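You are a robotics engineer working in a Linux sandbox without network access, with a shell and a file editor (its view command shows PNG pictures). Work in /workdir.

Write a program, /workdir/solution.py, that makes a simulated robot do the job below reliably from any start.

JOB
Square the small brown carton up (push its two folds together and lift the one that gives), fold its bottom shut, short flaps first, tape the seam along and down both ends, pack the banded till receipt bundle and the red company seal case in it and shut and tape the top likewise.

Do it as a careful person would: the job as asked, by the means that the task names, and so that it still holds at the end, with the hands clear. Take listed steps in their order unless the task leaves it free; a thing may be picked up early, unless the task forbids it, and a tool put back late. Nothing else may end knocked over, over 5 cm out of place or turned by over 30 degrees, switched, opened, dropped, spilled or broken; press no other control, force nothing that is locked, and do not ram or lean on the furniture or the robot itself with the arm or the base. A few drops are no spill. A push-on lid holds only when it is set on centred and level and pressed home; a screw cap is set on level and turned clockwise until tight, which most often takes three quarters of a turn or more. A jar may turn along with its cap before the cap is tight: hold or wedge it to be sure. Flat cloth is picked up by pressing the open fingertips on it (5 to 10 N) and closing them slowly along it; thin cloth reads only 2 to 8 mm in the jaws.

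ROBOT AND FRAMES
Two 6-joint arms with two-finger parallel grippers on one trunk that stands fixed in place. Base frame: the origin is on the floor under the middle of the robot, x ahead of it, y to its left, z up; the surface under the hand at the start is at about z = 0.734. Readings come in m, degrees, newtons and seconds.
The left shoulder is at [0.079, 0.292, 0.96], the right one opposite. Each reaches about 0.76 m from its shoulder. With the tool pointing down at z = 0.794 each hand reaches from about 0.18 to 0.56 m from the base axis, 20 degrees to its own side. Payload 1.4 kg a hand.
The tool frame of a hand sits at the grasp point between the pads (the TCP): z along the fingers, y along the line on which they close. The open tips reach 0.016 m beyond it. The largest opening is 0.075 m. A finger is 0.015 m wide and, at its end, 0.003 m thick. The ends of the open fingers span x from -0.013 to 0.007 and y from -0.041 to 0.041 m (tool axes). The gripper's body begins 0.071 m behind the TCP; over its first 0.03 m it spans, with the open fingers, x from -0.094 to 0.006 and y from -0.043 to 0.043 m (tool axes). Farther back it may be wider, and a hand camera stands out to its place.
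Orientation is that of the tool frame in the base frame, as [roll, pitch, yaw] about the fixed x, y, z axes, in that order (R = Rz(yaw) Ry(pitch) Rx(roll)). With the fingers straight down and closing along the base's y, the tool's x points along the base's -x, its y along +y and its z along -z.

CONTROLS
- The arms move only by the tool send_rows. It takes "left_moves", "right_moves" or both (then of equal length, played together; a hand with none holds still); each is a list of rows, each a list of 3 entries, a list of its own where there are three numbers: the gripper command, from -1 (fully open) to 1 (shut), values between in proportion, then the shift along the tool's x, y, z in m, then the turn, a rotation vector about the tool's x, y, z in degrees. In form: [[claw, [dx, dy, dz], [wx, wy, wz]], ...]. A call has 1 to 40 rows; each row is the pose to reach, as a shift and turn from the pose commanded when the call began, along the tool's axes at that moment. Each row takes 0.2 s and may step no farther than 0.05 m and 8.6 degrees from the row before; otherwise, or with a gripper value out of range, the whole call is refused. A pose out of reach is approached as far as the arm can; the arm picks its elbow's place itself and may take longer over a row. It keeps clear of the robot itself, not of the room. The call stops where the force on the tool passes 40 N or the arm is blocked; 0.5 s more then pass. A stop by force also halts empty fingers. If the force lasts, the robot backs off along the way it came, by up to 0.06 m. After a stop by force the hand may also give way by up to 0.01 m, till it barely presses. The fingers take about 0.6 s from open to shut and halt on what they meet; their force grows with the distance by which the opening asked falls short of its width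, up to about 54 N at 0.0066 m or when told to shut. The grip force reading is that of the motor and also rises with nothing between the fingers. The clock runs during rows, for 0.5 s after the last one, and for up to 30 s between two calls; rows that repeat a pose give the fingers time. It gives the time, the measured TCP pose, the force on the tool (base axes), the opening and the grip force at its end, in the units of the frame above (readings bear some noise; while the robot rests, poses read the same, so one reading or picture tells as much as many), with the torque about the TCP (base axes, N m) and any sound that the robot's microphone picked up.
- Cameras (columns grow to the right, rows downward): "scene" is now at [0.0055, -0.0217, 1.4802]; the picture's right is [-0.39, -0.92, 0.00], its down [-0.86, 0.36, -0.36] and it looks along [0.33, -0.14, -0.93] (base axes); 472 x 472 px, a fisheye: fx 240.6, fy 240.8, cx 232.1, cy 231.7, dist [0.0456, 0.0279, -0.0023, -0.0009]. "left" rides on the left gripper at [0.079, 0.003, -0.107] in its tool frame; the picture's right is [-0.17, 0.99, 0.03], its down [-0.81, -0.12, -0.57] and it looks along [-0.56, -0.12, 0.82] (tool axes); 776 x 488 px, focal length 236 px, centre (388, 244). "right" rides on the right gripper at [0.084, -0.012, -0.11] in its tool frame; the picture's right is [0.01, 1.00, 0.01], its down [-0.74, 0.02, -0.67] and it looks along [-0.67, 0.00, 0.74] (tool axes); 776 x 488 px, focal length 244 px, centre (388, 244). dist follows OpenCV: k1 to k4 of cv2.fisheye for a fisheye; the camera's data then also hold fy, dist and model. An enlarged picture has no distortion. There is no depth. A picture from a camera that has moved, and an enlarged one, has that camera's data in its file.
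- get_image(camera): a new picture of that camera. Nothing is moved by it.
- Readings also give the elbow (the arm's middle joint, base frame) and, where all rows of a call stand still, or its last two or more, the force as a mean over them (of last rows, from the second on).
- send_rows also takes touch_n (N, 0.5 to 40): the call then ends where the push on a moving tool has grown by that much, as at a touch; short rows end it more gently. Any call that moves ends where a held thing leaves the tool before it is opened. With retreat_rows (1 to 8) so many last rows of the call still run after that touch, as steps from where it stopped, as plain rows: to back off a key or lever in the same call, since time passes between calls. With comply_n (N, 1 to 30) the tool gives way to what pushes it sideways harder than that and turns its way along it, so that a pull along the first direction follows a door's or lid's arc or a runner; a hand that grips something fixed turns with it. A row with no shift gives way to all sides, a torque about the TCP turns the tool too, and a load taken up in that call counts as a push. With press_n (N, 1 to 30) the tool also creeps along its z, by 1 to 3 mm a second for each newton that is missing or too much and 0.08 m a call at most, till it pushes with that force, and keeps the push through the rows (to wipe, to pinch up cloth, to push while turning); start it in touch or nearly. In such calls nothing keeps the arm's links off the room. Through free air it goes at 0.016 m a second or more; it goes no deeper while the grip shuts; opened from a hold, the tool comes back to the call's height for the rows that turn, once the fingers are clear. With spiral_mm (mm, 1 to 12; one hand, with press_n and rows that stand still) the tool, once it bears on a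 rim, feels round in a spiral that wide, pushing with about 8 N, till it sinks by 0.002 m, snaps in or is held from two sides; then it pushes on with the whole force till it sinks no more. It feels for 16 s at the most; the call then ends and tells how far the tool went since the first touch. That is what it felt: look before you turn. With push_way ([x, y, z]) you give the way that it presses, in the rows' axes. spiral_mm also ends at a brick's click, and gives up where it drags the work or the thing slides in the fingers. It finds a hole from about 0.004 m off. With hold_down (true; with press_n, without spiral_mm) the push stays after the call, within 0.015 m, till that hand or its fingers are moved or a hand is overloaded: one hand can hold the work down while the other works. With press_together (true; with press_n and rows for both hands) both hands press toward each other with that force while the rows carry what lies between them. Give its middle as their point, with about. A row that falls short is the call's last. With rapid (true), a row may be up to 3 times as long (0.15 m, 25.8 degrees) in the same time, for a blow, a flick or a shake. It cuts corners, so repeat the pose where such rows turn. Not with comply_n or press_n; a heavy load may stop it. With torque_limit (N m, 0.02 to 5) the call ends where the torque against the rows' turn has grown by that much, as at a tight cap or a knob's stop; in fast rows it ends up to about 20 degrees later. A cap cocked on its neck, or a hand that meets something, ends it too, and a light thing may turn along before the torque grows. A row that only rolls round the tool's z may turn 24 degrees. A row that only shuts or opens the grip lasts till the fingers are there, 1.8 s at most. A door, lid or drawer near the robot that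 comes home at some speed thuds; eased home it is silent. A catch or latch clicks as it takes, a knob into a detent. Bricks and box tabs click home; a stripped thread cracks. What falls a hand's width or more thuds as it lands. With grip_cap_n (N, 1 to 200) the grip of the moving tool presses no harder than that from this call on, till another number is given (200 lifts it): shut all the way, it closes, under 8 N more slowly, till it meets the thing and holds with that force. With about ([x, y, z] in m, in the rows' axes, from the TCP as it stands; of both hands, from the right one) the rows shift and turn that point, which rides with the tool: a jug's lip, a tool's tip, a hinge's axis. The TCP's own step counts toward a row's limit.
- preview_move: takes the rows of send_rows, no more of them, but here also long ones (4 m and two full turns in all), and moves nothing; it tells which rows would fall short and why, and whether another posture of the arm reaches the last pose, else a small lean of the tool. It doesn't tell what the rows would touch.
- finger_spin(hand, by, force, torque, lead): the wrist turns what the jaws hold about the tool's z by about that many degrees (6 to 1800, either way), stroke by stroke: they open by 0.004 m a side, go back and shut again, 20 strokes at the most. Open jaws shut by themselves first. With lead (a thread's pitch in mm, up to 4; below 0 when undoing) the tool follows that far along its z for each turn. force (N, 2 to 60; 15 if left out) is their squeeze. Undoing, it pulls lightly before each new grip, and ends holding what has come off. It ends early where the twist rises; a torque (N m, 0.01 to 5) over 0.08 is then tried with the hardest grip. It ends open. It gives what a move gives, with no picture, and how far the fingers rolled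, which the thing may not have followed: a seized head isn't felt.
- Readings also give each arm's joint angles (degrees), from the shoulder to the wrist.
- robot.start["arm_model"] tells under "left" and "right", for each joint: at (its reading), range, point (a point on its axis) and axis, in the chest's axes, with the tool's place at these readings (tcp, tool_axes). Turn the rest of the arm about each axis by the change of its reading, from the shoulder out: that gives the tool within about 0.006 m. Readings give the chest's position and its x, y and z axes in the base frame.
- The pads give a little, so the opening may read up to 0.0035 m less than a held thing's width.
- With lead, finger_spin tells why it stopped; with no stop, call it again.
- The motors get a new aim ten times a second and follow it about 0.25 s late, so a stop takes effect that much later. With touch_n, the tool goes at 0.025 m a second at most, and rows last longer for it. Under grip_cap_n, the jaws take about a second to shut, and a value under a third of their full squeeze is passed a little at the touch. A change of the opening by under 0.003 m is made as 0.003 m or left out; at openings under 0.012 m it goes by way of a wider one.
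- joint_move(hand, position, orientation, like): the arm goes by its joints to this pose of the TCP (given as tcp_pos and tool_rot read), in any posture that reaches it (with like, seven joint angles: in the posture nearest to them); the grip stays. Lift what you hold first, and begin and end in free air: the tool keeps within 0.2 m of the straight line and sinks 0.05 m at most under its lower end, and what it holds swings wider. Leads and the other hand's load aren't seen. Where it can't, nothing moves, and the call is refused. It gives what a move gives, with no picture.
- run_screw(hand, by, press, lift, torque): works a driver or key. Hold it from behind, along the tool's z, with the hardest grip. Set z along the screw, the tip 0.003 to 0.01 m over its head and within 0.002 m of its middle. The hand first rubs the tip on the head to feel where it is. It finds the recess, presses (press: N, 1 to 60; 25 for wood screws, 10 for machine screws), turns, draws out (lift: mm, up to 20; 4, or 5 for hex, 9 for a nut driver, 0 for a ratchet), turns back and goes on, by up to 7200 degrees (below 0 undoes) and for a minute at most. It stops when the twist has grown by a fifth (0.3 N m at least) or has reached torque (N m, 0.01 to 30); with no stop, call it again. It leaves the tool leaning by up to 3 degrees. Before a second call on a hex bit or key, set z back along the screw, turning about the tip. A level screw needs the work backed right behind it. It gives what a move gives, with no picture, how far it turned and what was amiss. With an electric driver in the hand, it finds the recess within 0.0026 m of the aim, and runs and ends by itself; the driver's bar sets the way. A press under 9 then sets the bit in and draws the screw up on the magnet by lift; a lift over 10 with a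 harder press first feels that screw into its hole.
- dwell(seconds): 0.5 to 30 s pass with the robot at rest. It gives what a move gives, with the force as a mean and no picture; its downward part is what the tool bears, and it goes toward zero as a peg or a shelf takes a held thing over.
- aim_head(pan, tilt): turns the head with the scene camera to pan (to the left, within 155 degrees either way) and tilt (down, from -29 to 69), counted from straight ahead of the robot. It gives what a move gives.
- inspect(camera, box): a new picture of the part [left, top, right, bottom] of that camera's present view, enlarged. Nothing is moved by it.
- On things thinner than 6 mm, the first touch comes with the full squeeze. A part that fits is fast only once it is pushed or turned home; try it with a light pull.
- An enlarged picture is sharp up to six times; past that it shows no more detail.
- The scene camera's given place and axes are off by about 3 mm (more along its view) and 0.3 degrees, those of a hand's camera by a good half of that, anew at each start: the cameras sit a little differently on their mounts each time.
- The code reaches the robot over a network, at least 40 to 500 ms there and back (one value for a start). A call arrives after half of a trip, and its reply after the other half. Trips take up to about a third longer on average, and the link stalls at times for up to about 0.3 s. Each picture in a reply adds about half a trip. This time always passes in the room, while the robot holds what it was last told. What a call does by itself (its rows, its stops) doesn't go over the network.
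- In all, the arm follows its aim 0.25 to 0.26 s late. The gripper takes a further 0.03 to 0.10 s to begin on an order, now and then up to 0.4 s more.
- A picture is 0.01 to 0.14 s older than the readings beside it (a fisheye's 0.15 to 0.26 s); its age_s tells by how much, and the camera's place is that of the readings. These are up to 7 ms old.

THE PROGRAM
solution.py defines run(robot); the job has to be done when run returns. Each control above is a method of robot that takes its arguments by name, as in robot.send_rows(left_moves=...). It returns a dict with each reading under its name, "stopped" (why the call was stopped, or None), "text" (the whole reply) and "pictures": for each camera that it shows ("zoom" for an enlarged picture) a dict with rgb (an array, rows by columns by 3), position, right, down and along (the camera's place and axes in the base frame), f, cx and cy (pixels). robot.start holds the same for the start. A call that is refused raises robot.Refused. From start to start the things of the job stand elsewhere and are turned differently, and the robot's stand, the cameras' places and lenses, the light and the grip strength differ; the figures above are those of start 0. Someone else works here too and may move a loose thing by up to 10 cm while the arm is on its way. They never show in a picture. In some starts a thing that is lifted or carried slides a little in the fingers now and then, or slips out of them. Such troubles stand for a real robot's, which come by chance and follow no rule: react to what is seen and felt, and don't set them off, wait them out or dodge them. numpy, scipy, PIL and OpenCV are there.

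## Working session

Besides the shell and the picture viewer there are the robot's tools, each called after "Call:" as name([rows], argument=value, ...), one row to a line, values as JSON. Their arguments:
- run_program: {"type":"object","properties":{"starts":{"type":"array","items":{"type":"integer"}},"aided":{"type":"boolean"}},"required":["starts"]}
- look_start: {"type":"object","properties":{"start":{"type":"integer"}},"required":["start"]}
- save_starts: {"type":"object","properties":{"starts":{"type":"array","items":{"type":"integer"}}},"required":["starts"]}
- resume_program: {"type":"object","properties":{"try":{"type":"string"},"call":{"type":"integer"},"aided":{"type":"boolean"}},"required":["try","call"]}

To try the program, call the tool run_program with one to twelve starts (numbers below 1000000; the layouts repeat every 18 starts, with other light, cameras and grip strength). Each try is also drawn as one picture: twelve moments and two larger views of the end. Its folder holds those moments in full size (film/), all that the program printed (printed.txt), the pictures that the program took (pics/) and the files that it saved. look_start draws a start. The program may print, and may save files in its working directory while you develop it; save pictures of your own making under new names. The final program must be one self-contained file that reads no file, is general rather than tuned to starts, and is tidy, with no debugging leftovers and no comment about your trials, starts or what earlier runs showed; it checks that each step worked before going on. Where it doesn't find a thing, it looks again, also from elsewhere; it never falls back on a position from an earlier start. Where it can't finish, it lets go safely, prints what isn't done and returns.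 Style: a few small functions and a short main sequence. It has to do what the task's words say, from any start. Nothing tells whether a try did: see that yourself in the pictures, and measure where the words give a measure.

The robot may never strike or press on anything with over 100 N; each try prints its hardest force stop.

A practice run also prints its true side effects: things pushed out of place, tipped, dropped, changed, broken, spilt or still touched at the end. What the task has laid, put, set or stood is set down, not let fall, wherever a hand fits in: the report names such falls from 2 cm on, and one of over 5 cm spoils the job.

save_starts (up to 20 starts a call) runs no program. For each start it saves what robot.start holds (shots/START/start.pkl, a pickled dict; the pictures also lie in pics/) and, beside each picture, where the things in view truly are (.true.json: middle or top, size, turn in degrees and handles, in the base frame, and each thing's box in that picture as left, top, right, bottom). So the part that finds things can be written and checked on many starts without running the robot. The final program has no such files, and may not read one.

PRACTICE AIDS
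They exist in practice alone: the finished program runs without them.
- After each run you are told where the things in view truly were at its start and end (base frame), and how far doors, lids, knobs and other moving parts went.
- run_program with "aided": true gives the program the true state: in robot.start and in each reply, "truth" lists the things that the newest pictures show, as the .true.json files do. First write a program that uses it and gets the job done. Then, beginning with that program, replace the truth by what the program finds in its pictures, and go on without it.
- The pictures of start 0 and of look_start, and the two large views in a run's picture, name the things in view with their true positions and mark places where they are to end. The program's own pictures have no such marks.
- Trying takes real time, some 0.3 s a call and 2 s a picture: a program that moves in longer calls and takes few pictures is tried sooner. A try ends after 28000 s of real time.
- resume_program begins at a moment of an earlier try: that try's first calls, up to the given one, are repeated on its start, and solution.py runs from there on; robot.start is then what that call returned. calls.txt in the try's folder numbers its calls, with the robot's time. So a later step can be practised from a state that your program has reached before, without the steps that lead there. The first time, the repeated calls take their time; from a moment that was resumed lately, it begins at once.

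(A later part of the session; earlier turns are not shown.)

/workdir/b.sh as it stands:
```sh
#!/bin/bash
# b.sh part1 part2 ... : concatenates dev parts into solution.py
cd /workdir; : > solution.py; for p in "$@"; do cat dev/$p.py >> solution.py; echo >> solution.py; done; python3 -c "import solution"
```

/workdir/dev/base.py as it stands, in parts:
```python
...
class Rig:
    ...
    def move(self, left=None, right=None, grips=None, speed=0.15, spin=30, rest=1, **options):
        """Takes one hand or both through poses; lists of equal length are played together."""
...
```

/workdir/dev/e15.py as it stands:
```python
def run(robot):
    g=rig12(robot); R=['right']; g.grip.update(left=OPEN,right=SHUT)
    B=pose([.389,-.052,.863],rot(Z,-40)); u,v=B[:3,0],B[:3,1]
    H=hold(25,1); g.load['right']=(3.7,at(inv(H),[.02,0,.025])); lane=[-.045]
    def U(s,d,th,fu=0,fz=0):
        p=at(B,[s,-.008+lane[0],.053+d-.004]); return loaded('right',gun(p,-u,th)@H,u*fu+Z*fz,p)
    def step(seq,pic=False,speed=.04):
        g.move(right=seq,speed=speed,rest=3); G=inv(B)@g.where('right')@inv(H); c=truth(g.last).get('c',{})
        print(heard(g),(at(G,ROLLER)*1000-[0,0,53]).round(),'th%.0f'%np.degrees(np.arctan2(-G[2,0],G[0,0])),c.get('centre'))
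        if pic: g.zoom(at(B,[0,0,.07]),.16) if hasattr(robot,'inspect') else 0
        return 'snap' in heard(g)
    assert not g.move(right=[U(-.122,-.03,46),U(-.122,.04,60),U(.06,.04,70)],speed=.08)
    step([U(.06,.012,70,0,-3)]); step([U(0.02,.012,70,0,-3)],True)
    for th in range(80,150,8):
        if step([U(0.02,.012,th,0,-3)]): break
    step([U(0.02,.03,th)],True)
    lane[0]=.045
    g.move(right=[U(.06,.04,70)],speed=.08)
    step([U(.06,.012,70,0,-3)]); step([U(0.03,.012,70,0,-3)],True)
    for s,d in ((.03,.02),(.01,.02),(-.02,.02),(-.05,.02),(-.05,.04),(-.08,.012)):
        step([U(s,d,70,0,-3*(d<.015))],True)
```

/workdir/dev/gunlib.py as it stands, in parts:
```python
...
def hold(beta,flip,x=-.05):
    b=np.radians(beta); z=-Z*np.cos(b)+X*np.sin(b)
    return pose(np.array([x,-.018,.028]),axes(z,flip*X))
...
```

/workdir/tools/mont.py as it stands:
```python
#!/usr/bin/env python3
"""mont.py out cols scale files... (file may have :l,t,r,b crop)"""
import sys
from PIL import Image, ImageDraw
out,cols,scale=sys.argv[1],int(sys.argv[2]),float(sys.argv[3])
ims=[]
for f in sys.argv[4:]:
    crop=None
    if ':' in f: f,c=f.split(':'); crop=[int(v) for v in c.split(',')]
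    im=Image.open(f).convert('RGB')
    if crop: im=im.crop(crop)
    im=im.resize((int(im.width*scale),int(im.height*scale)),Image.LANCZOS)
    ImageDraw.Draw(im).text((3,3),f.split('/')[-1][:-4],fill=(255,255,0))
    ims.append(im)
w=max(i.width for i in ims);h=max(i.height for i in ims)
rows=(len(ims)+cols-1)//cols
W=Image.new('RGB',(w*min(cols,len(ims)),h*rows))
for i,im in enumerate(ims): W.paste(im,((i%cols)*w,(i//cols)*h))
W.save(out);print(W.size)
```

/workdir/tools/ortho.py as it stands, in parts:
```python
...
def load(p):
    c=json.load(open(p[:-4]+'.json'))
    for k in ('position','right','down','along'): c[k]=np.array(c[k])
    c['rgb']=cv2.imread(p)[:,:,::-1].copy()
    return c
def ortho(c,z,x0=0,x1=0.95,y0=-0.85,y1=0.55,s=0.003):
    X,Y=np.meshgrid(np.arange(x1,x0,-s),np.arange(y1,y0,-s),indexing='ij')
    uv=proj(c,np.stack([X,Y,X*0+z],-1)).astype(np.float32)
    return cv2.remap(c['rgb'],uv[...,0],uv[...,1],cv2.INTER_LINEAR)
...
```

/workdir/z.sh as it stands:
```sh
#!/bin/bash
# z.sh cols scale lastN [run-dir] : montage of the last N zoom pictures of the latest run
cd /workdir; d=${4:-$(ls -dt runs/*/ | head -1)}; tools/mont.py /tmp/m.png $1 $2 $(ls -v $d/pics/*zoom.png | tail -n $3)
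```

Call:
resume_program(try="035_start12", call=235, aided=true)

```text
start 12: the program ran to its end; ended at 614 s after 34 calls; force stops 0; side effects: returns gun is still touched; picture: runs/037_start12/film.png
truly, at the start (base frame, m): small brown carton middle [0.396, 0.0, 0.738], turned -90.0 degrees; banded till receipt bundle middle [0.459, 0.316, 0.761], turned 58.0 degrees; small brown carton inside top [0.352, 0.0, 0.815], turned -90.0 degrees; red company seal case middle [0.366, 0.337, 0.755], turned 81.0 degrees; red tape gun middle [0.381, -0.451, 0.765], turned 17.0 degrees; small brown carton right wall middle [0.397, -0.18, 0.741], turned to 2.0 degrees (shut 90.0, open 0.0); small brown carton right bottom flap middle [0.312, -0.18, 0.741], turned to -0.0 degrees (shut 90.0, open 0.0); small brown carton right top flap middle [0.482, -0.18, 0.741], turned to -0.0 degrees (shut 90.0, open 0.0); small brown carton back wall middle [0.397, -0.15, 0.747], turned to 178.0 degrees (shut 90.0, open 0.0); small brown carton back bottom flap middle [0.308, -0.15, 0.747], turned to 0.0 degrees (shut 90.0, open 0.0); small brown carton back top flap middle [0.486, -0.149, 0.747], turned to 0.0 degrees (shut 90.0, open 0.0); outgoing goods tray middle [0.437, 0.282, 0.742], turned 104.0 degrees
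truly, at the end (base frame, m): small brown carton middle [0.338, -0.109, 0.863], turned -40.0 degrees; banded till receipt bundle middle [0.462, 0.329, 0.761], turned 56.0 degrees; small brown carton inside top [0.387, -0.05, 0.907], turned -40.0 degrees; red company seal case middle [0.37, 0.353, 0.755], turned 80.0 degrees; red tape gun middle [0.358, 0.036, 1.078], turned -32.0 degrees; small brown carton left wall middle [0.308, 0.017, 0.863], turned to 87.4 degrees (shut 90.0, open 0.0); small brown carton left bottom flap middle [0.336, -0.009, 0.909], turned to 91.0 degrees (shut 90.0, open 0.0); small brown carton back bottom flap middle [0.417, -0.024, 0.913], turned to 90.2 degrees (shut 90.0, open 0.0); small brown carton back wall middle [0.442, 0.005, 0.863], turned to 92.6 degrees (shut 90.0, open 0.0); small brown carton front bottom flap middle [0.363, -0.079, 0.913], turned to 89.9 degrees (shut 90.0, open 0.0); small brown carton left top flap middle [0.307, 0.017, 0.778], turned to -1.3 degrees (shut 90.0, open 0.0); outgoing goods tray middle [0.439, 0.296, 0.742], turned 101.0 degrees; small brown carton back top flap middle [0.441, 0.004, 0.774], turned to 1.5 degrees (shut 90.0, open 0.0); small brown carton front top flap middle [0.338, -0.109, 0.774], turned to -0.0 degrees (shut 90.0, open 0.0)
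truly, parts that move: small brown carton right wall turns from 90 (shut) to 0 (open) degrees: 2 at the start, 2 to 87.4 on the way, 87.4 at the end; small brown carton right bottom flap turns from 90 (shut) to 0 (open) degrees: -0 at the start, -0 to 90 on the way, 90 at the end; small brown carton right top flap turns from 90 (shut) to 0 (open) degrees: -0 at the start, -0 to -0 on the way, -0 at the end; small brown carton back wall turns from 90 (shut) to 0 (open) degrees: 178 at the start, 92.6 to 178 on the way, 92.6 at the end; small brown carton back bottom flap turns from 90 (shut) to 0 (open) degrees: 0 at the start, 0 to 90.3 on the way, 90.2 at the end; small brown carton back top flap turns from 90 (shut) to 0 (open) degrees: 0 at the start, 0 to 1.5 on the way, 1.5 at the end; small brown carton left wall turns from 90 (shut) to 0 (open) degrees: 87.4 at the start, 87.4 to 87.4 on the way, 87.4 at the end; small brown carton left bottom flap turns from 90 (shut) to 0 (open) degrees: 91 at the start, 91 to 91 on the way, 91 at the end
 [ 57. -52.   9.] th70 [0.338, -0.11, 0.863]
 [ 21. -55.  10.] th70 [0.338, -0.11, 0.863]
 [ 26. -51.   8.] th79 [0.338, -0.11, 0.863]
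 [ 25. -51.   7.] th88 [0.338, -0.11, 0.863]
 [ 24. -52.   5.] th96 [0.338, -0.11, 0.863]
 [ 24. -53.   4.] th104 [0.338, -0.11, 0.863]
 [ 24. -54.   3.] th112 [0.338, -0.11, 0.863]
 [ 24. -55.   2.] th120 [0.338, -0.11, 0.863]
 [ 25. -55.   2.] th127 [0.339, -0.11, 0.863]
 [ 28. -52.   2.] th134 [0.339, -0.11, 0.863]
 [ 39. -48.   2.] th139 [0.339, -0.11, 0.863]
 [ 23. -54.  22.] th144 [0.338, -0.109, 0.863]
 [56. 41. 14.] th70 [0.338, -0.109, 0.863]
 [35. 40. 15.] th69 [0.338, -0.109, 0.863]
 [35. 38. 18.] th69 [0.338, -0.109, 0.863]
 [10. 41. 17.] th70 [0.338, -0.109, 0.863]
 [-22.  38.  17.] th70 [0.338, -0.109, 0.863]
 [-50.  36.  17.] th70 [0.338, -0.109, 0.863]
 [-50.  35.  29.] th70 [0.338, -0.109, 0.863]
 [-71.  45.  15.] th69 [0.338, -0.109, 0.863]
```

```bash
cd /workdir && ./z.sh 5 0.6 9
```

```text
(1415, 566)
```

View /tmp/m.png

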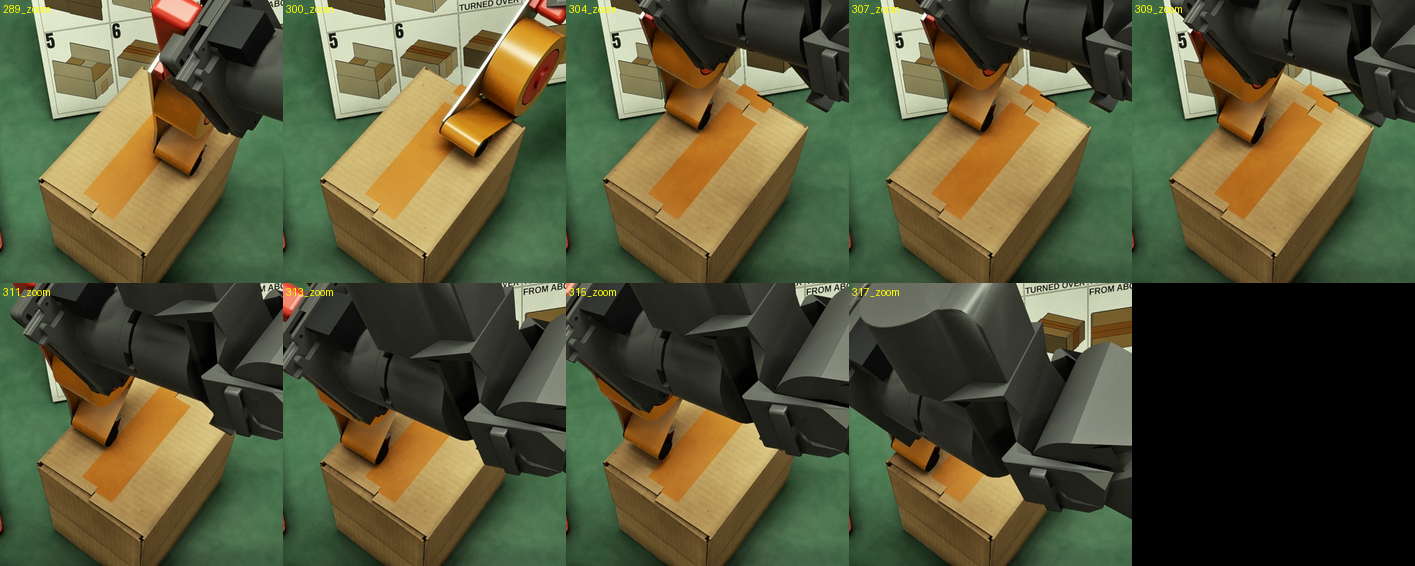

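```bash
cd /workdir && sed -i 's/,0,-3/,0,-7/g' dev/e15.py && ./b.sh base dbg gunlib e15
```

```text
(no output)
```

Call:
resume_program(try="035_start12", call=235, aided=true)

```text
start 12: the program ran to its end; ended at 619 s after 34 calls; force stops 0; side effects: returns gun is still touched; picture: runs/038_start12/film.png
truly, at the start (base frame, m): small brown carton middle [0.396, 0.0, 0.738], turned -90.0 degrees; banded till receipt bundle middle [0.459, 0.316, 0.761], turned 58.0 degrees; small brown carton inside top [0.352, 0.0, 0.815], turned -90.0 degrees; red company seal case middle [0.366, 0.337, 0.755], turned 81.0 degrees; red tape gun middle [0.381, -0.451, 0.765], turned 17.0 degrees; small brown carton right wall middle [0.397, -0.18, 0.741], turned to 2.0 degrees (shut 90.0, open 0.0); small brown carton right bottom flap middle [0.312, -0.18, 0.741], turned to -0.0 degrees (shut 90.0, open 0.0); small brown carton right top flap middle [0.482, -0.18, 0.741], turned to -0.0 degrees (shut 90.0, open 0.0); small brown carton back wall middle [0.397, -0.15, 0.747], turned to 178.0 degrees (shut 90.0, open 0.0); small brown carton back bottom flap middle [0.308, -0.15, 0.747], turned to 0.0 degrees (shut 90.0, open 0.0); small brown carton back top flap middle [0.486, -0.149, 0.747], turned to 0.0 degrees (shut 90.0, open 0.0); outgoing goods tray middle [0.437, 0.282, 0.742], turned 104.0 degrees
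truly, at the end (base frame, m): small brown carton middle [0.339, -0.109, 0.863], turned -40.0 degrees; banded till receipt bundle middle [0.462, 0.329, 0.761], turned 56.0 degrees; small brown carton inside top [0.388, -0.051, 0.907], turned -40.0 degrees; red company seal case middle [0.37, 0.353, 0.755], turned 80.0 degrees; red tape gun middle [0.356, 0.03, 1.077], turned -36.0 degrees; small brown carton left bottom flap middle [0.337, -0.01, 0.909], turned to 91.0 degrees (shut 90.0, open 0.0); small brown carton left wall middle [0.309, 0.016, 0.863], turned to 87.4 degrees (shut 90.0, open 0.0); small brown carton back bottom flap middle [0.418, -0.025, 0.913], turned to 90.3 degrees (shut 90.0, open 0.0); small brown carton front bottom flap middle [0.364, -0.08, 0.913], turned to 90.0 degrees (shut 90.0, open 0.0); small brown carton back wall middle [0.442, 0.004, 0.863], turned to 92.6 degrees (shut 90.0, open 0.0); outgoing goods tray middle [0.439, 0.296, 0.742], turned 101.0 degrees; small brown carton left top flap middle [0.308, 0.017, 0.778], turned to -1.3 degrees (shut 90.0, open 0.0); small brown carton back top flap middle [0.442, 0.003, 0.774], turned to 1.8 degrees (shut 90.0, open 0.0); small brown carton front top flap middle [0.339, -0.11, 0.774], turned to -0.1 degrees (shut 90.0, open 0.0)
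truly, parts that move: small brown carton right wall turns from 90 (shut) to 0 (open) degrees: 2 at the start, 2 to 87.4 on the way, 87.4 at the end; small brown carton right bottom flap turns from 90 (shut) to 0 (open) degrees: -0 at the start, -0 to 90 on the way, 90 at the end; small brown carton right top flap turns from 90 (shut) to 0 (open) degrees: -0 at the start, -0 to -0 on the way, -0 at the end; small brown carton back wall turns from 90 (shut) to 0 (open) degrees: 178 at the start, 92.6 to 178 on the way, 92.6 at the end; small brown carton back bottom flap turns from 90 (shut) to 0 (open) degrees: 0 at the start, 0 to 90.3 on the way, 90.3 at the end; small brown carton back top flap turns from 90 (shut) to 0 (open) degrees: 0 at the start, 0 to 1.8 on the way, 1.8 at the end; small brown carton left wall turns from 90 (shut) to 0 (open) degrees: 87.4 at the start, 87.4 to 87.4 on the way, 87.4 at the end; small brown carton left bottom flap turns from 90 (shut) to 0 (open) degrees: 91 at the start, 91 to 91 on the way, 91 at the end
 [ 55. -50.   7.] th71 [0.339, -0.11, 0.863]
 [ 25. -61.   9.] th70 [0.338, -0.11, 0.863]
 [ 30. -54.   7.] th79 [0.339, -0.11, 0.863]
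 [ 28. -54.   6.] th87 [0.339, -0.11, 0.863]
 [ 29. -52.   4.] th95 [0.339, -0.11, 0.863]
 [ 30. -51.   2.] th103 [0.339, -0.11, 0.863]
 [ 31. -51.   2.] th110 [0.339, -0.11, 0.863]
 [ 32. -51.   0.] th118 [0.339, -0.11, 0.863]
 [ 33. -50.  -1.] th126 [0.339, -0.109, 0.863]
 [ 33. -50.  -2.] th133 [0.339, -0.109, 0.863]
 [ 43. -47.  -2.] th138 [0.339, -0.109, 0.863]
 [ 25. -54.  21.] th143 [0.339, -0.11, 0.863]
 [54. 38.  6.] th71 [0.339, -0.11, 0.863]
 [35. 30.  8.] th70 [0.339, -0.11, 0.863]
 [38. 31. 16.] th69 [0.339, -0.11, 0.863]
 [10. 36. 16.] th70 [0.339, -0.11, 0.863]
 [-20.  36.  16.] th70 [0.339, -0.11, 0.863]
 [-51.  35.  16.] th70 [0.339, -0.11, 0.863]
 [-51.  35.  28.] th70 [0.339, -0.11, 0.863]
 [-66.  33.   9.] th68 [0.339, -0.109, 0.863]
```

```bash
cd /workdir && ./z.sh 5 0.6 9
```

```text
(1415, 566)
```

View /tmp/m.png

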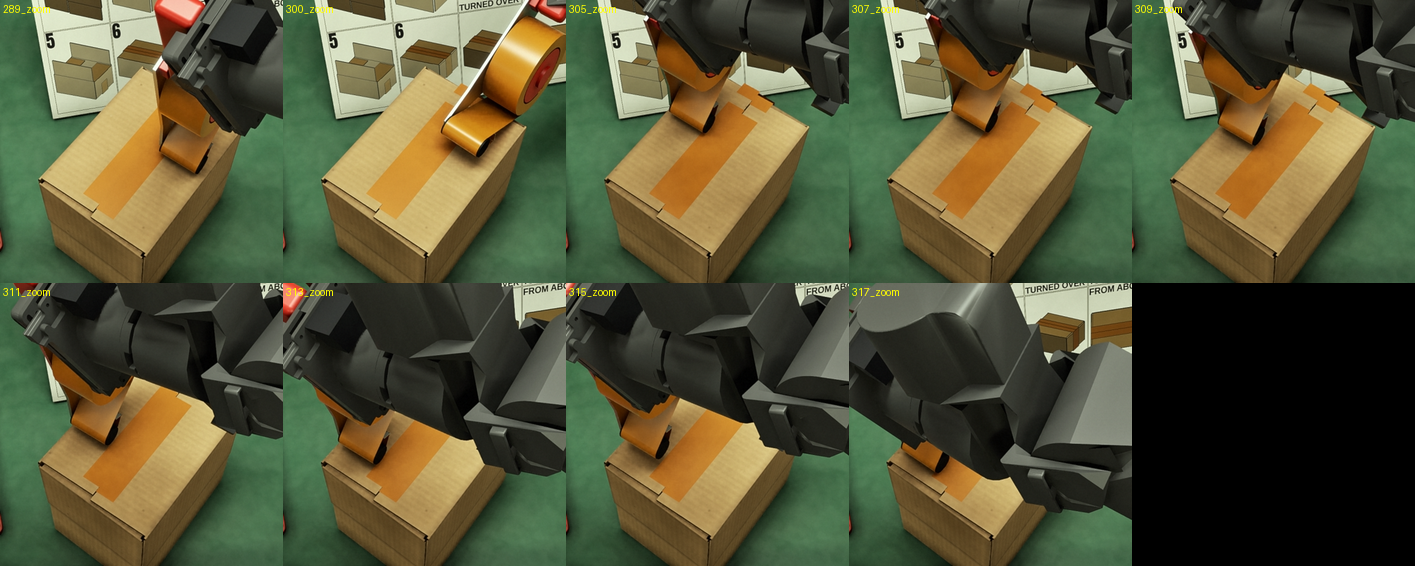

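```bash
cd /workdir && python3 - <<'EOF'
s=open('dev/e15.py').read()
s=s[:s.index("    step([U(.06,.012")].replace("lane=[-.045]","lane=[0]").replace("U(.06,.04,70)","U(.095,.04,70)")+'''    step([U(.095,.012,75,0,-2)]); step([U(.095,.012,75,0,-4)]); step([U(0.06,.012,75,0,-4)]); step([U(0.0,.012,75,0,-4)],True)
    for th in range(83,150,8):
        if step([U(0.0,.012,th,0,-4)]): break
    step([U(0.0,.03,th)],True)
    g.move(right=[U(.03,.04,75)],speed=.08)
    step([U(.03,.012,75,0,-4)]); step([U(0.0,.012,75,0,-4)],True)
    for s,d in ((0,.025),(-.02,.025),(-.05,.025),(-.09,.025),(-.10,.012),(-.10,.03),(-.10,.06)):
        step([U(s,d,80,0,-4*(d<.015))],True)
    step([U(0.03,.06,100)],True)
'''
open('dev/e15.py','w').write(s)
EOF
./b.sh base dbg gunlib e15
```

```text
(no output)
```

Call:
resume_program(try="035_start12", call=235, aided=true)

```text
start 12: the program ran to its end; ended at 628 s after 40 calls; force stops 0; side effects: returns gun is still touched; picture: runs/039_start12/film.png
truly, at the start (base frame, m): small brown carton middle [0.396, 0.0, 0.738], turned -90.0 degrees; banded till receipt bundle middle [0.459, 0.316, 0.761], turned 58.0 degrees; small brown carton inside top [0.352, 0.0, 0.815], turned -90.0 degrees; red company seal case middle [0.366, 0.337, 0.755], turned 81.0 degrees; red tape gun middle [0.381, -0.451, 0.765], turned 17.0 degrees; small brown carton right wall middle [0.397, -0.18, 0.741], turned to 2.0 degrees (shut 90.0, open 0.0); small brown carton right bottom flap middle [0.312, -0.18, 0.741], turned to -0.0 degrees (shut 90.0, open 0.0); small brown carton right top flap middle [0.482, -0.18, 0.741], turned to -0.0 degrees (shut 90.0, open 0.0); small brown carton back wall middle [0.397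, -0.15, 0.747], turned to 178.0 degrees (shut 90.0, open 0.0); small brown carton back bottom flap middle [0.308, -0.15, 0.747], turned to 0.0 degrees (shut 90.0, open 0.0); small brown carton back top flap middle [0.486, -0.149, 0.747], turned to 0.0 degrees (shut 90.0, open 0.0); outgoing goods tray middle [0.437, 0.282, 0.742], turned 104.0 degrees
truly, at the end (base frame, m): small brown carton middle [0.327, -0.102, 0.863], turned -41.0 degrees; banded till receipt bundle middle [0.462, 0.329, 0.761], turned 56.0 degrees; small brown carton inside top [0.377, -0.044, 0.907], turned -41.0 degrees; red company seal case middle [0.37, 0.353, 0.755], turned 80.0 degrees; red tape gun middle [0.464, -0.113, 1.097], turned 133.0 degrees; small brown carton left wall middle [0.299, 0.024, 0.863], turned to 87.4 degrees (shut 90.0, open 0.0); small brown carton left bottom flap middle [0.326, -0.003, 0.909], turned to 91.0 degrees (shut 90.0, open 0.0); small brown carton back wall middle [0.432, 0.009, 0.863], turned to 92.6 degrees (shut 90.0, open 0.0); small brown carton back bottom flap middle [0.407, -0.019, 0.913], turned to 90.3 degrees (shut 90.0, open 0.0); small brown carton right bottom flap middle [0.432, -0.09, 0.91], turned to 90.0 degrees (shut 90.0, open 0.0); small brown carton front bottom flap middle [0.352, -0.073, 0.913], turned to 90.1 degrees (shut 90.0, open 0.0); small brown carton left top flap middle [0.298, 0.024, 0.778], turned to -1.3 degrees (shut 90.0, open 0.0); outgoing goods tray middle [0.439, 0.296, 0.742], turned 101.0 degrees; small brown carton back top flap middle [0.432, 0.009, 0.774], turned to 0.9 degrees (shut 90.0, open 0.0); small brown carton right wall middle [0.46, -0.116, 0.863], turned to 87.4 degrees (shut 90.0, open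 0.0); small brown carton front top flap middle [0.327, -0.102, 0.774], turned to -0.0 degrees (shut 90.0, open 0.0)
truly, parts that move: small brown carton right wall turns from 90 (shut) to 0 (open) degrees: 2 at the start, 2 to 87.4 on the way, 87.4 at the end; small brown carton right bottom flap turns from 90 (shut) to 0 (open) degrees: -0 at the start, -0 to 90 on the way, 90 at the end; small brown carton right top flap turns from 90 (shut) to 0 (open) degrees: -0 at the start, -0 to -0 on the way, -0 at the end; small brown carton back wall turns from 90 (shut) to 0 (open) degrees: 178 at the start, 92.6 to 178 on the way, 92.6 at the end; small brown carton back bottom flap turns from 90 (shut) to 0 (open) degrees: 0 at the start, 0 to 90.3 on the way, 90.3 at the end; small brown carton back top flap turns from 90 (shut) to 0 (open) degrees: 0 at the start, 0 to 2 on the way, 0.9 at the end; small brown carton left wall turns from 90 (shut) to 0 (open) degrees: 87.4 at the start, 87.4 to 87.4 on the way, 87.4 at the end; small brown carton left bottom flap turns from 90 (shut) to 0 (open) degrees: 91 at the start, 91 to 91 on the way, 91 at the end
heard: rip [96. -4. 13.] th75 [0.338, -0.11, 0.863]
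 [95. -5. 12.] th75 [0.338, -0.11, 0.863]
heard: rip [66. -8. 14.] th74 [0.338, -0.11, 0.863]
heard: rip [ 7. -8. 15.] th74 [0.338, -0.11, 0.863]
 [11. -1. 13.] th81 [0.338, -0.11, 0.863]
 [10.  1. 12.] th90 [0.338, -0.11, 0.863]
 [ 9.  1. 10.] th98 [0.338, -0.11, 0.863]
 [10.  0.  9.] th105 [0.338, -0.11, 0.863]
 [12. -1.  8.] th113 [0.338, -0.11, 0.863]
 [13. -1.  7.] th121 [0.338, -0.11, 0.863]
 [14. -2.  6.] th128 [0.338, -0.11, 0.863]
 [13. -2. 14.] th135 [0.339, -0.11, 0.863]
 [14. -3. 24.] th143 [0.339, -0.109, 0.863]
 [  2. -10.  35.] th146 [0.328, -0.103, 0.863]
heard: rip [26. -7. 14.] th75 [0.327, -0.102, 0.863]
heard: rip [ 7. -8. 15.] th74 [0.327, -0.102, 0.863]
 [ 0. -5. 18.] th80 [0.327, -0.102, 0.863]
 [-18.  -3.  28.] th80 [0.327, -0.102, 0.863]
 [-50.  -3.  25.] th80 [0.327, -0.102, 0.863]
heard: snap [-90.  -8.  23.] th80 [0.327, -0.102, 0.863]
heard: rip [-96.  -3.  16.] th80 [0.327, -0.102, 0.863]
 [-96.  -6.  26.] th79 [0.327, -0.102, 0.863]
 [-96. -10.  50.] th79 [0.327, -0.102, 0.863]
heard: snap [ 31. -11.  51.] th100 [0.327, -0.102, 0.863]
```

```bash
cd /workdir && ./z.sh 6 0.55 11
```

```text
(1554, 518)
```

View /tmp/m.png

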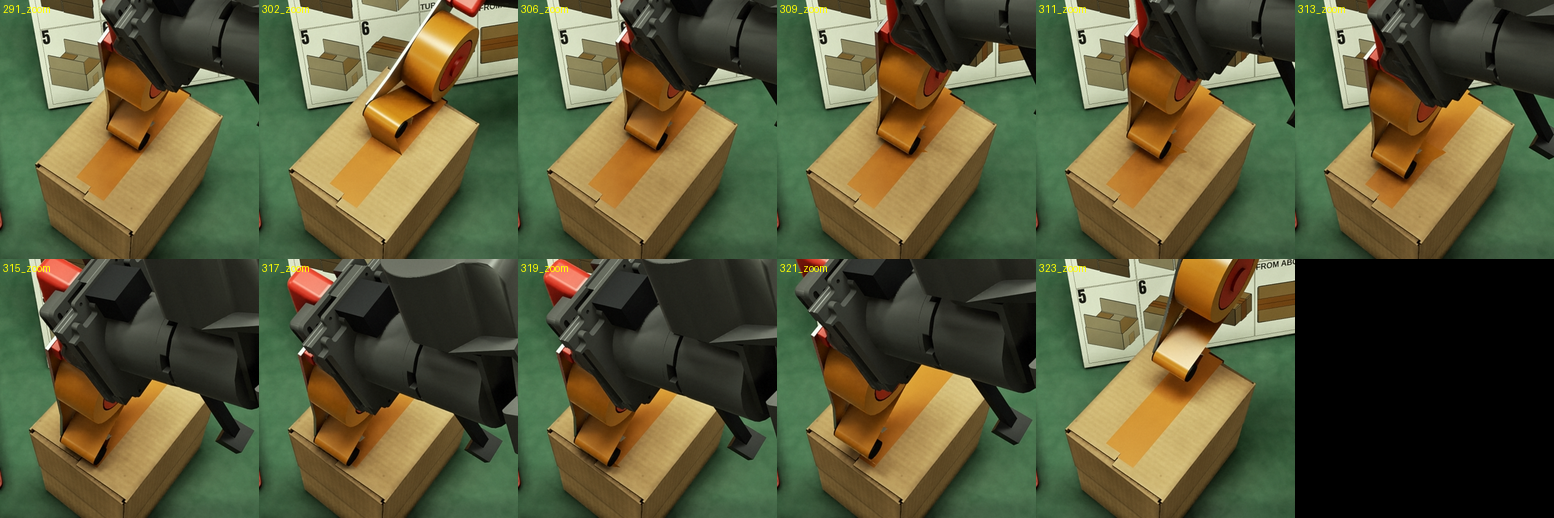

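```bash
cd /workdir
python3 - <<'EOF'
import json,glob
d=json.load(open(glob.glob('/workdir/shots/3/pics/*scene.true.json')[0]))
for t in (d if isinstance(d,list) else d.get('things',d)):
    if 'flap' not in t['name']: print(t)
EOF
cat tools/ortho.py
```

```text
{'name': 'small brown carton', 'centre': [0.455, -0.065, 0.724], 'size': [0.21, 0.101, 0.004], 'yaw': -75.0, 'tilt': 0, 'foot_top_z': [0.722, 0.726]}
{'name': 'banded till receipt bundle', 'centre': [0.528, 0.183, 0.747], 'size': [0.124, 0.054, 0.041], 'yaw': 130.0, 'tilt': 0, 'foot_top_z': [0.726, 0.768], 'box': [124, 261, 160, 298]}
{'name': 'small brown carton inside', 'top': [0.412, -0.076, 0.801], 'size': [0.198, 0.138], 'yaw': -75.0}
{'name': 'red company seal case', 'centre': [0.619, 0.2, 0.74], 'size': [0.094, 0.034, 0.028], 'yaw': -54.0, 'tilt': 0, 'foot_top_z': [0.726, 0.754], 'box': [126, 251, 150, 272]}
{'name': 'small brown carton left wall', 'centre': [0.448, -0.035, 0.731], 'moves': 'turns', 'axis': [-0.97, -0.26, 0.0], 'pivot': [0.467, -0.108, 0.732], 'now': 2.0, 'shut_open': [90.0, 0.0], 'box': [180, 271, 229, 310]}
{'name': 'small brown carton back wall', 'centre': [0.494, -0.209, 0.733], 'moves': 'turns', 'axis': [-0.97, -0.26, 0.0], 'pivot': [0.522, -0.311, 0.731], 'now': 178.0, 'shut_open': [90.0, 0.0], 'box': [217, 253, 280, 292]}
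{'name': 'carton leaflet', 'centre': [0.778, -0.192, 0.855], 'size': [0.42, 0.193, 0.265], 'yaw': -92.0, 'tilt': 0, 'foot_top_z': [0.722, 0.988], 'box': [169, 157, 279, 241]}
{'name': 'outgoing goods tray', 'centre': [0.541, 0.24, 0.728], 'size': [0.258, 0.228, 0.012], 'yaw': -66.0, 'tilt': 0, 'foot_top_z': [0.722, 0.734], 'box': [91, 245, 173, 325]}
import json,numpy as np,cv2,sys
def proj(cam,P):
    d=np.asarray(P,float)-cam['position']
    x,y,z=d@cam['right'],d@cam['down'],d@cam['along']
    if cam.get('model')=='fisheye':
        r=np.hypot(x,y)+1e-12; th=np.arctan2(r,z); k=cam['dist']
        t=th*(1+k[0]*th**2+k[1]*th**4+k[2]*th**6+k[3]*th**8)
        return np.stack([cam['cx']+cam['f']*t*x/r,cam['cy']+cam['fy']*t*y/r],-1)
    return np.stack([cam['cx']+cam['f']*x/z,cam['cy']+cam['f']*y/z],-1)
def load(p):
    c=json.load(open(p[:-4]+'.json'))
    for k in ('position','right','down','along'): c[k]=np.array(c[k])
    c['rgb']=cv2.imread(p)[:,:,::-1].copy()
    return c
def ortho(c,z,x0=0,x1=0.95,y0=-0.85,y1=0.55,s=0.003):
    X,Y=np.meshgrid(np.arange(x1,x0,-s),np.arange(y1,y0,-s),indexing='ij')
    uv=proj(c,np.stack([X,Y,X*0+z],-1)).astype(np.float32)
    return cv2.remap(c['rgb'],uv[...,0],uv[...,1],cv2.INTER_LINEAR)
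if __name__=='__main__':
    ims=[]
    for s in range(18):
        o=ortho(load(f'shots/{s}/pics/000_scene.png'),0.735,s=0.0035)
        for x in np.arange(0.2,0.9,0.2): cv2.line(o,(0,int((0.95-x)/.0035)),(500,int((0.95-x)/.0035)),(255,255,255),1)
        for y in (-0.6,-0.3,0,0.3): cv2.line(o,(int((0.55-y)/.0035),0),(int((0.55-y)/.0035),400),(255,255,255),1)
        cv2.putText(o,str(s),(5,25),0,0.9,(255,255,0),2)
        ims.append(o)
    ims+= [ims[0]*0]*2
    cv2.imwrite('/tmp/m.png',np.vstack([np.hstack(ims[i:i+4]) for i in range(0,20,4)])[:,:,::-1])
```

```bash
cd /workdir && cat > tools/layouts.py <<'EOF'
import json,glob,numpy as np,cv2,sys
sys.path.insert(0,'tools'); from ortho import *
S=.0032
def things(s):
    T={}
    for f in glob.glob(f'shots/{s}/pics/*.true.json'):
        d=json.load(open(f))
        for t in (d if isinstance(d,list) else d.get('things',d)): T[t['name']]=t
    return T
def px(p): return np.stack([(0.55-p[...,1])/S,(0.95-p[...,0])/S],-1).astype(np.int32)
def rect(c,yaw,x0,x1,y0,y1):
    a=np.radians(yaw); R=np.array([[np.cos(a),-np.sin(a)],[np.sin(a),np.cos(a)]])
    return np.array([[x0,y0],[x1,y0],[x1,y1],[x0,y1]])@R.T+c[:2]
if __name__=='__main__':
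  ims=[]
  for s in range(18):
    o=ortho(load(f'shots/{s}/pics/000_scene.png'),0.73,s=S); T=things(s); o=(o*.75).astype(np.uint8)
    for x in (.2,.4,.6): cv2.line(o,(0,int((0.95-x)/S)),(500,int((0.95-x)/S)),(200,200,200),1)
    for y in (-0.3,0,0.3): cv2.line(o,(int((0.55-y)/S),0),(int((0.55-y)/S),400),(200,200,200),1)
    for n,t in T.items():
        if n=='small brown carton': r=rect(t['centre'],t['yaw'],-.105,.255,-.125,.125)
        elif 'foot_top_z' in t: a,b=np.array(t['size'][:2])/2; r=rect(t['centre'],t['yaw'],-a,a,-b,b)
        else: continue
        cv2.polylines(o,[px(r)],True,(255,255,0),1)
    cv2.putText(o,str(s),(5,25),0,0.9,(255,255,0),2); ims.append(o)
    print(s,[(n[-6:],t['centre'][:2],t['yaw']) for n,t in T.items() if n in('red tape gun',)],T['small brown carton']['size'],[n for n in T if 'foot_top_z' in T[n] and not any(k in n for k in('carton','gun','tray','bundle','seal'))])
  ims+= [ims[0]*0]*2
  cv2.imwrite('/tmp/m.png',np.vstack([np.hstack(ims[i:i+4]) for i in range(0,20,4)])[:,:,::-1])
EOF
python3 tools/layouts.py
```

```text
0 [('pe gun', [0.486, -0.45], 31.0)] [0.21, 0.101, 0.004] []
1 [] [0.21, 0.101, 0.004] []
2 [] [0.21, 0.101, 0.004] []
3 [] [0.21, 0.101, 0.004] []
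4 [('pe gun', [0.458, -0.557], -27.0)] [0.21, 0.101, 0.004] []
5 [('pe gun', [0.472, -0.57], -24.0)] [0.21, 0.101, 0.004] []
6 [] [0.21, 0.101, 0.004] []
7 [] [0.21, 0.101, 0.004] []
8 [('pe gun', [0.561, -0.521], -3.0)] [0.21, 0.101, 0.004] []
9 [] [0.21, 0.101, 0.004] []
10 [] [0.21, 0.101, 0.004] []
11 [('pe gun', [0.595, -0.471], 5.0)] [0.21, 0.101, 0.004] []
12 [('pe gun', [0.381, -0.451], 17.0)] [0.21, 0.101, 0.004] []
13 [] [0.21, 0.101, 0.004] []
14 [('pe gun', [0.533, -0.516], -6.0)] [0.21, 0.101, 0.004] []
15 [('pe gun', [0.533, -0.576], 13.0)] [0.21, 0.101, 0.004] []
16 [] [0.21, 0.101, 0.004] []Traceback (most recent call last):
  File "/workdir/tools/layouts.py", line 26, in <module>
    print(s,[(n[-6:],t['centre'][:2],t['yaw']) for n,t in T.items() if n in('red tape gun',)],T['small brown carton']['size'],[n for n in T if 'foot_top_z' in T[n] and not any(k in n for k in('carton','gun','tray','bundle','seal'))])
                                                                                              ~^^^^^^^^^^^^^^^^^^^^^^
KeyError: 'small brown carton'
```

View /tmp/m.png

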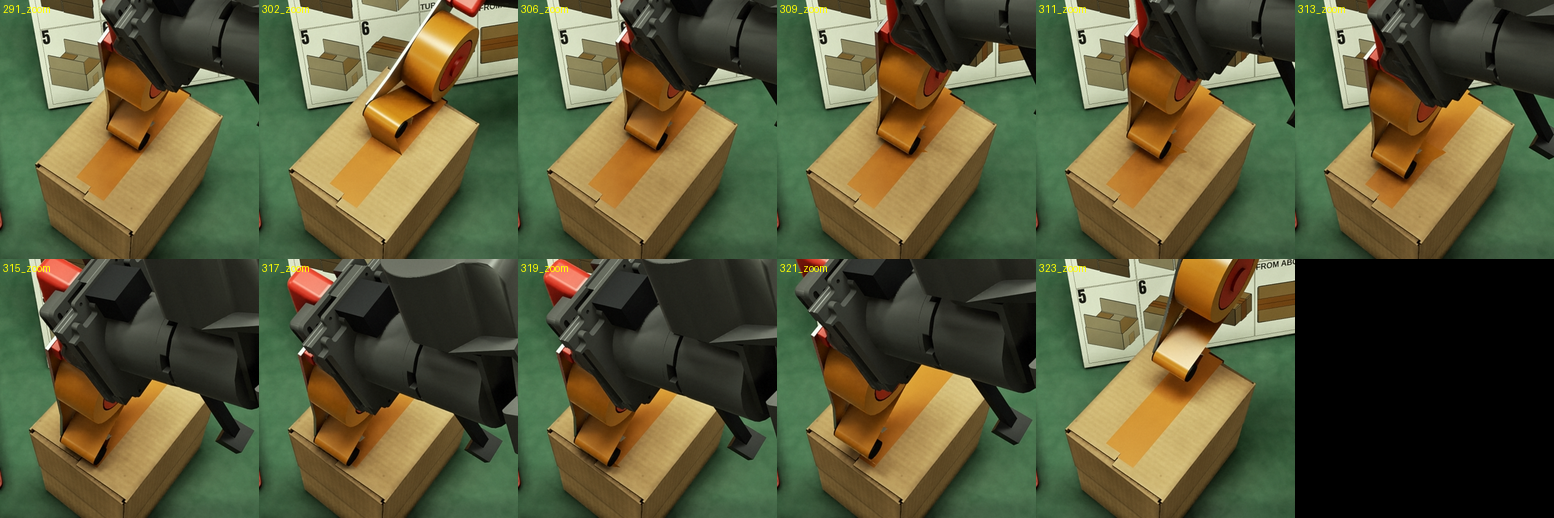

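```bash
cd /workdir && sed -i '/^    print(s,/d' tools/layouts.py && python3 tools/layouts.py
```

```text
(no output)
```

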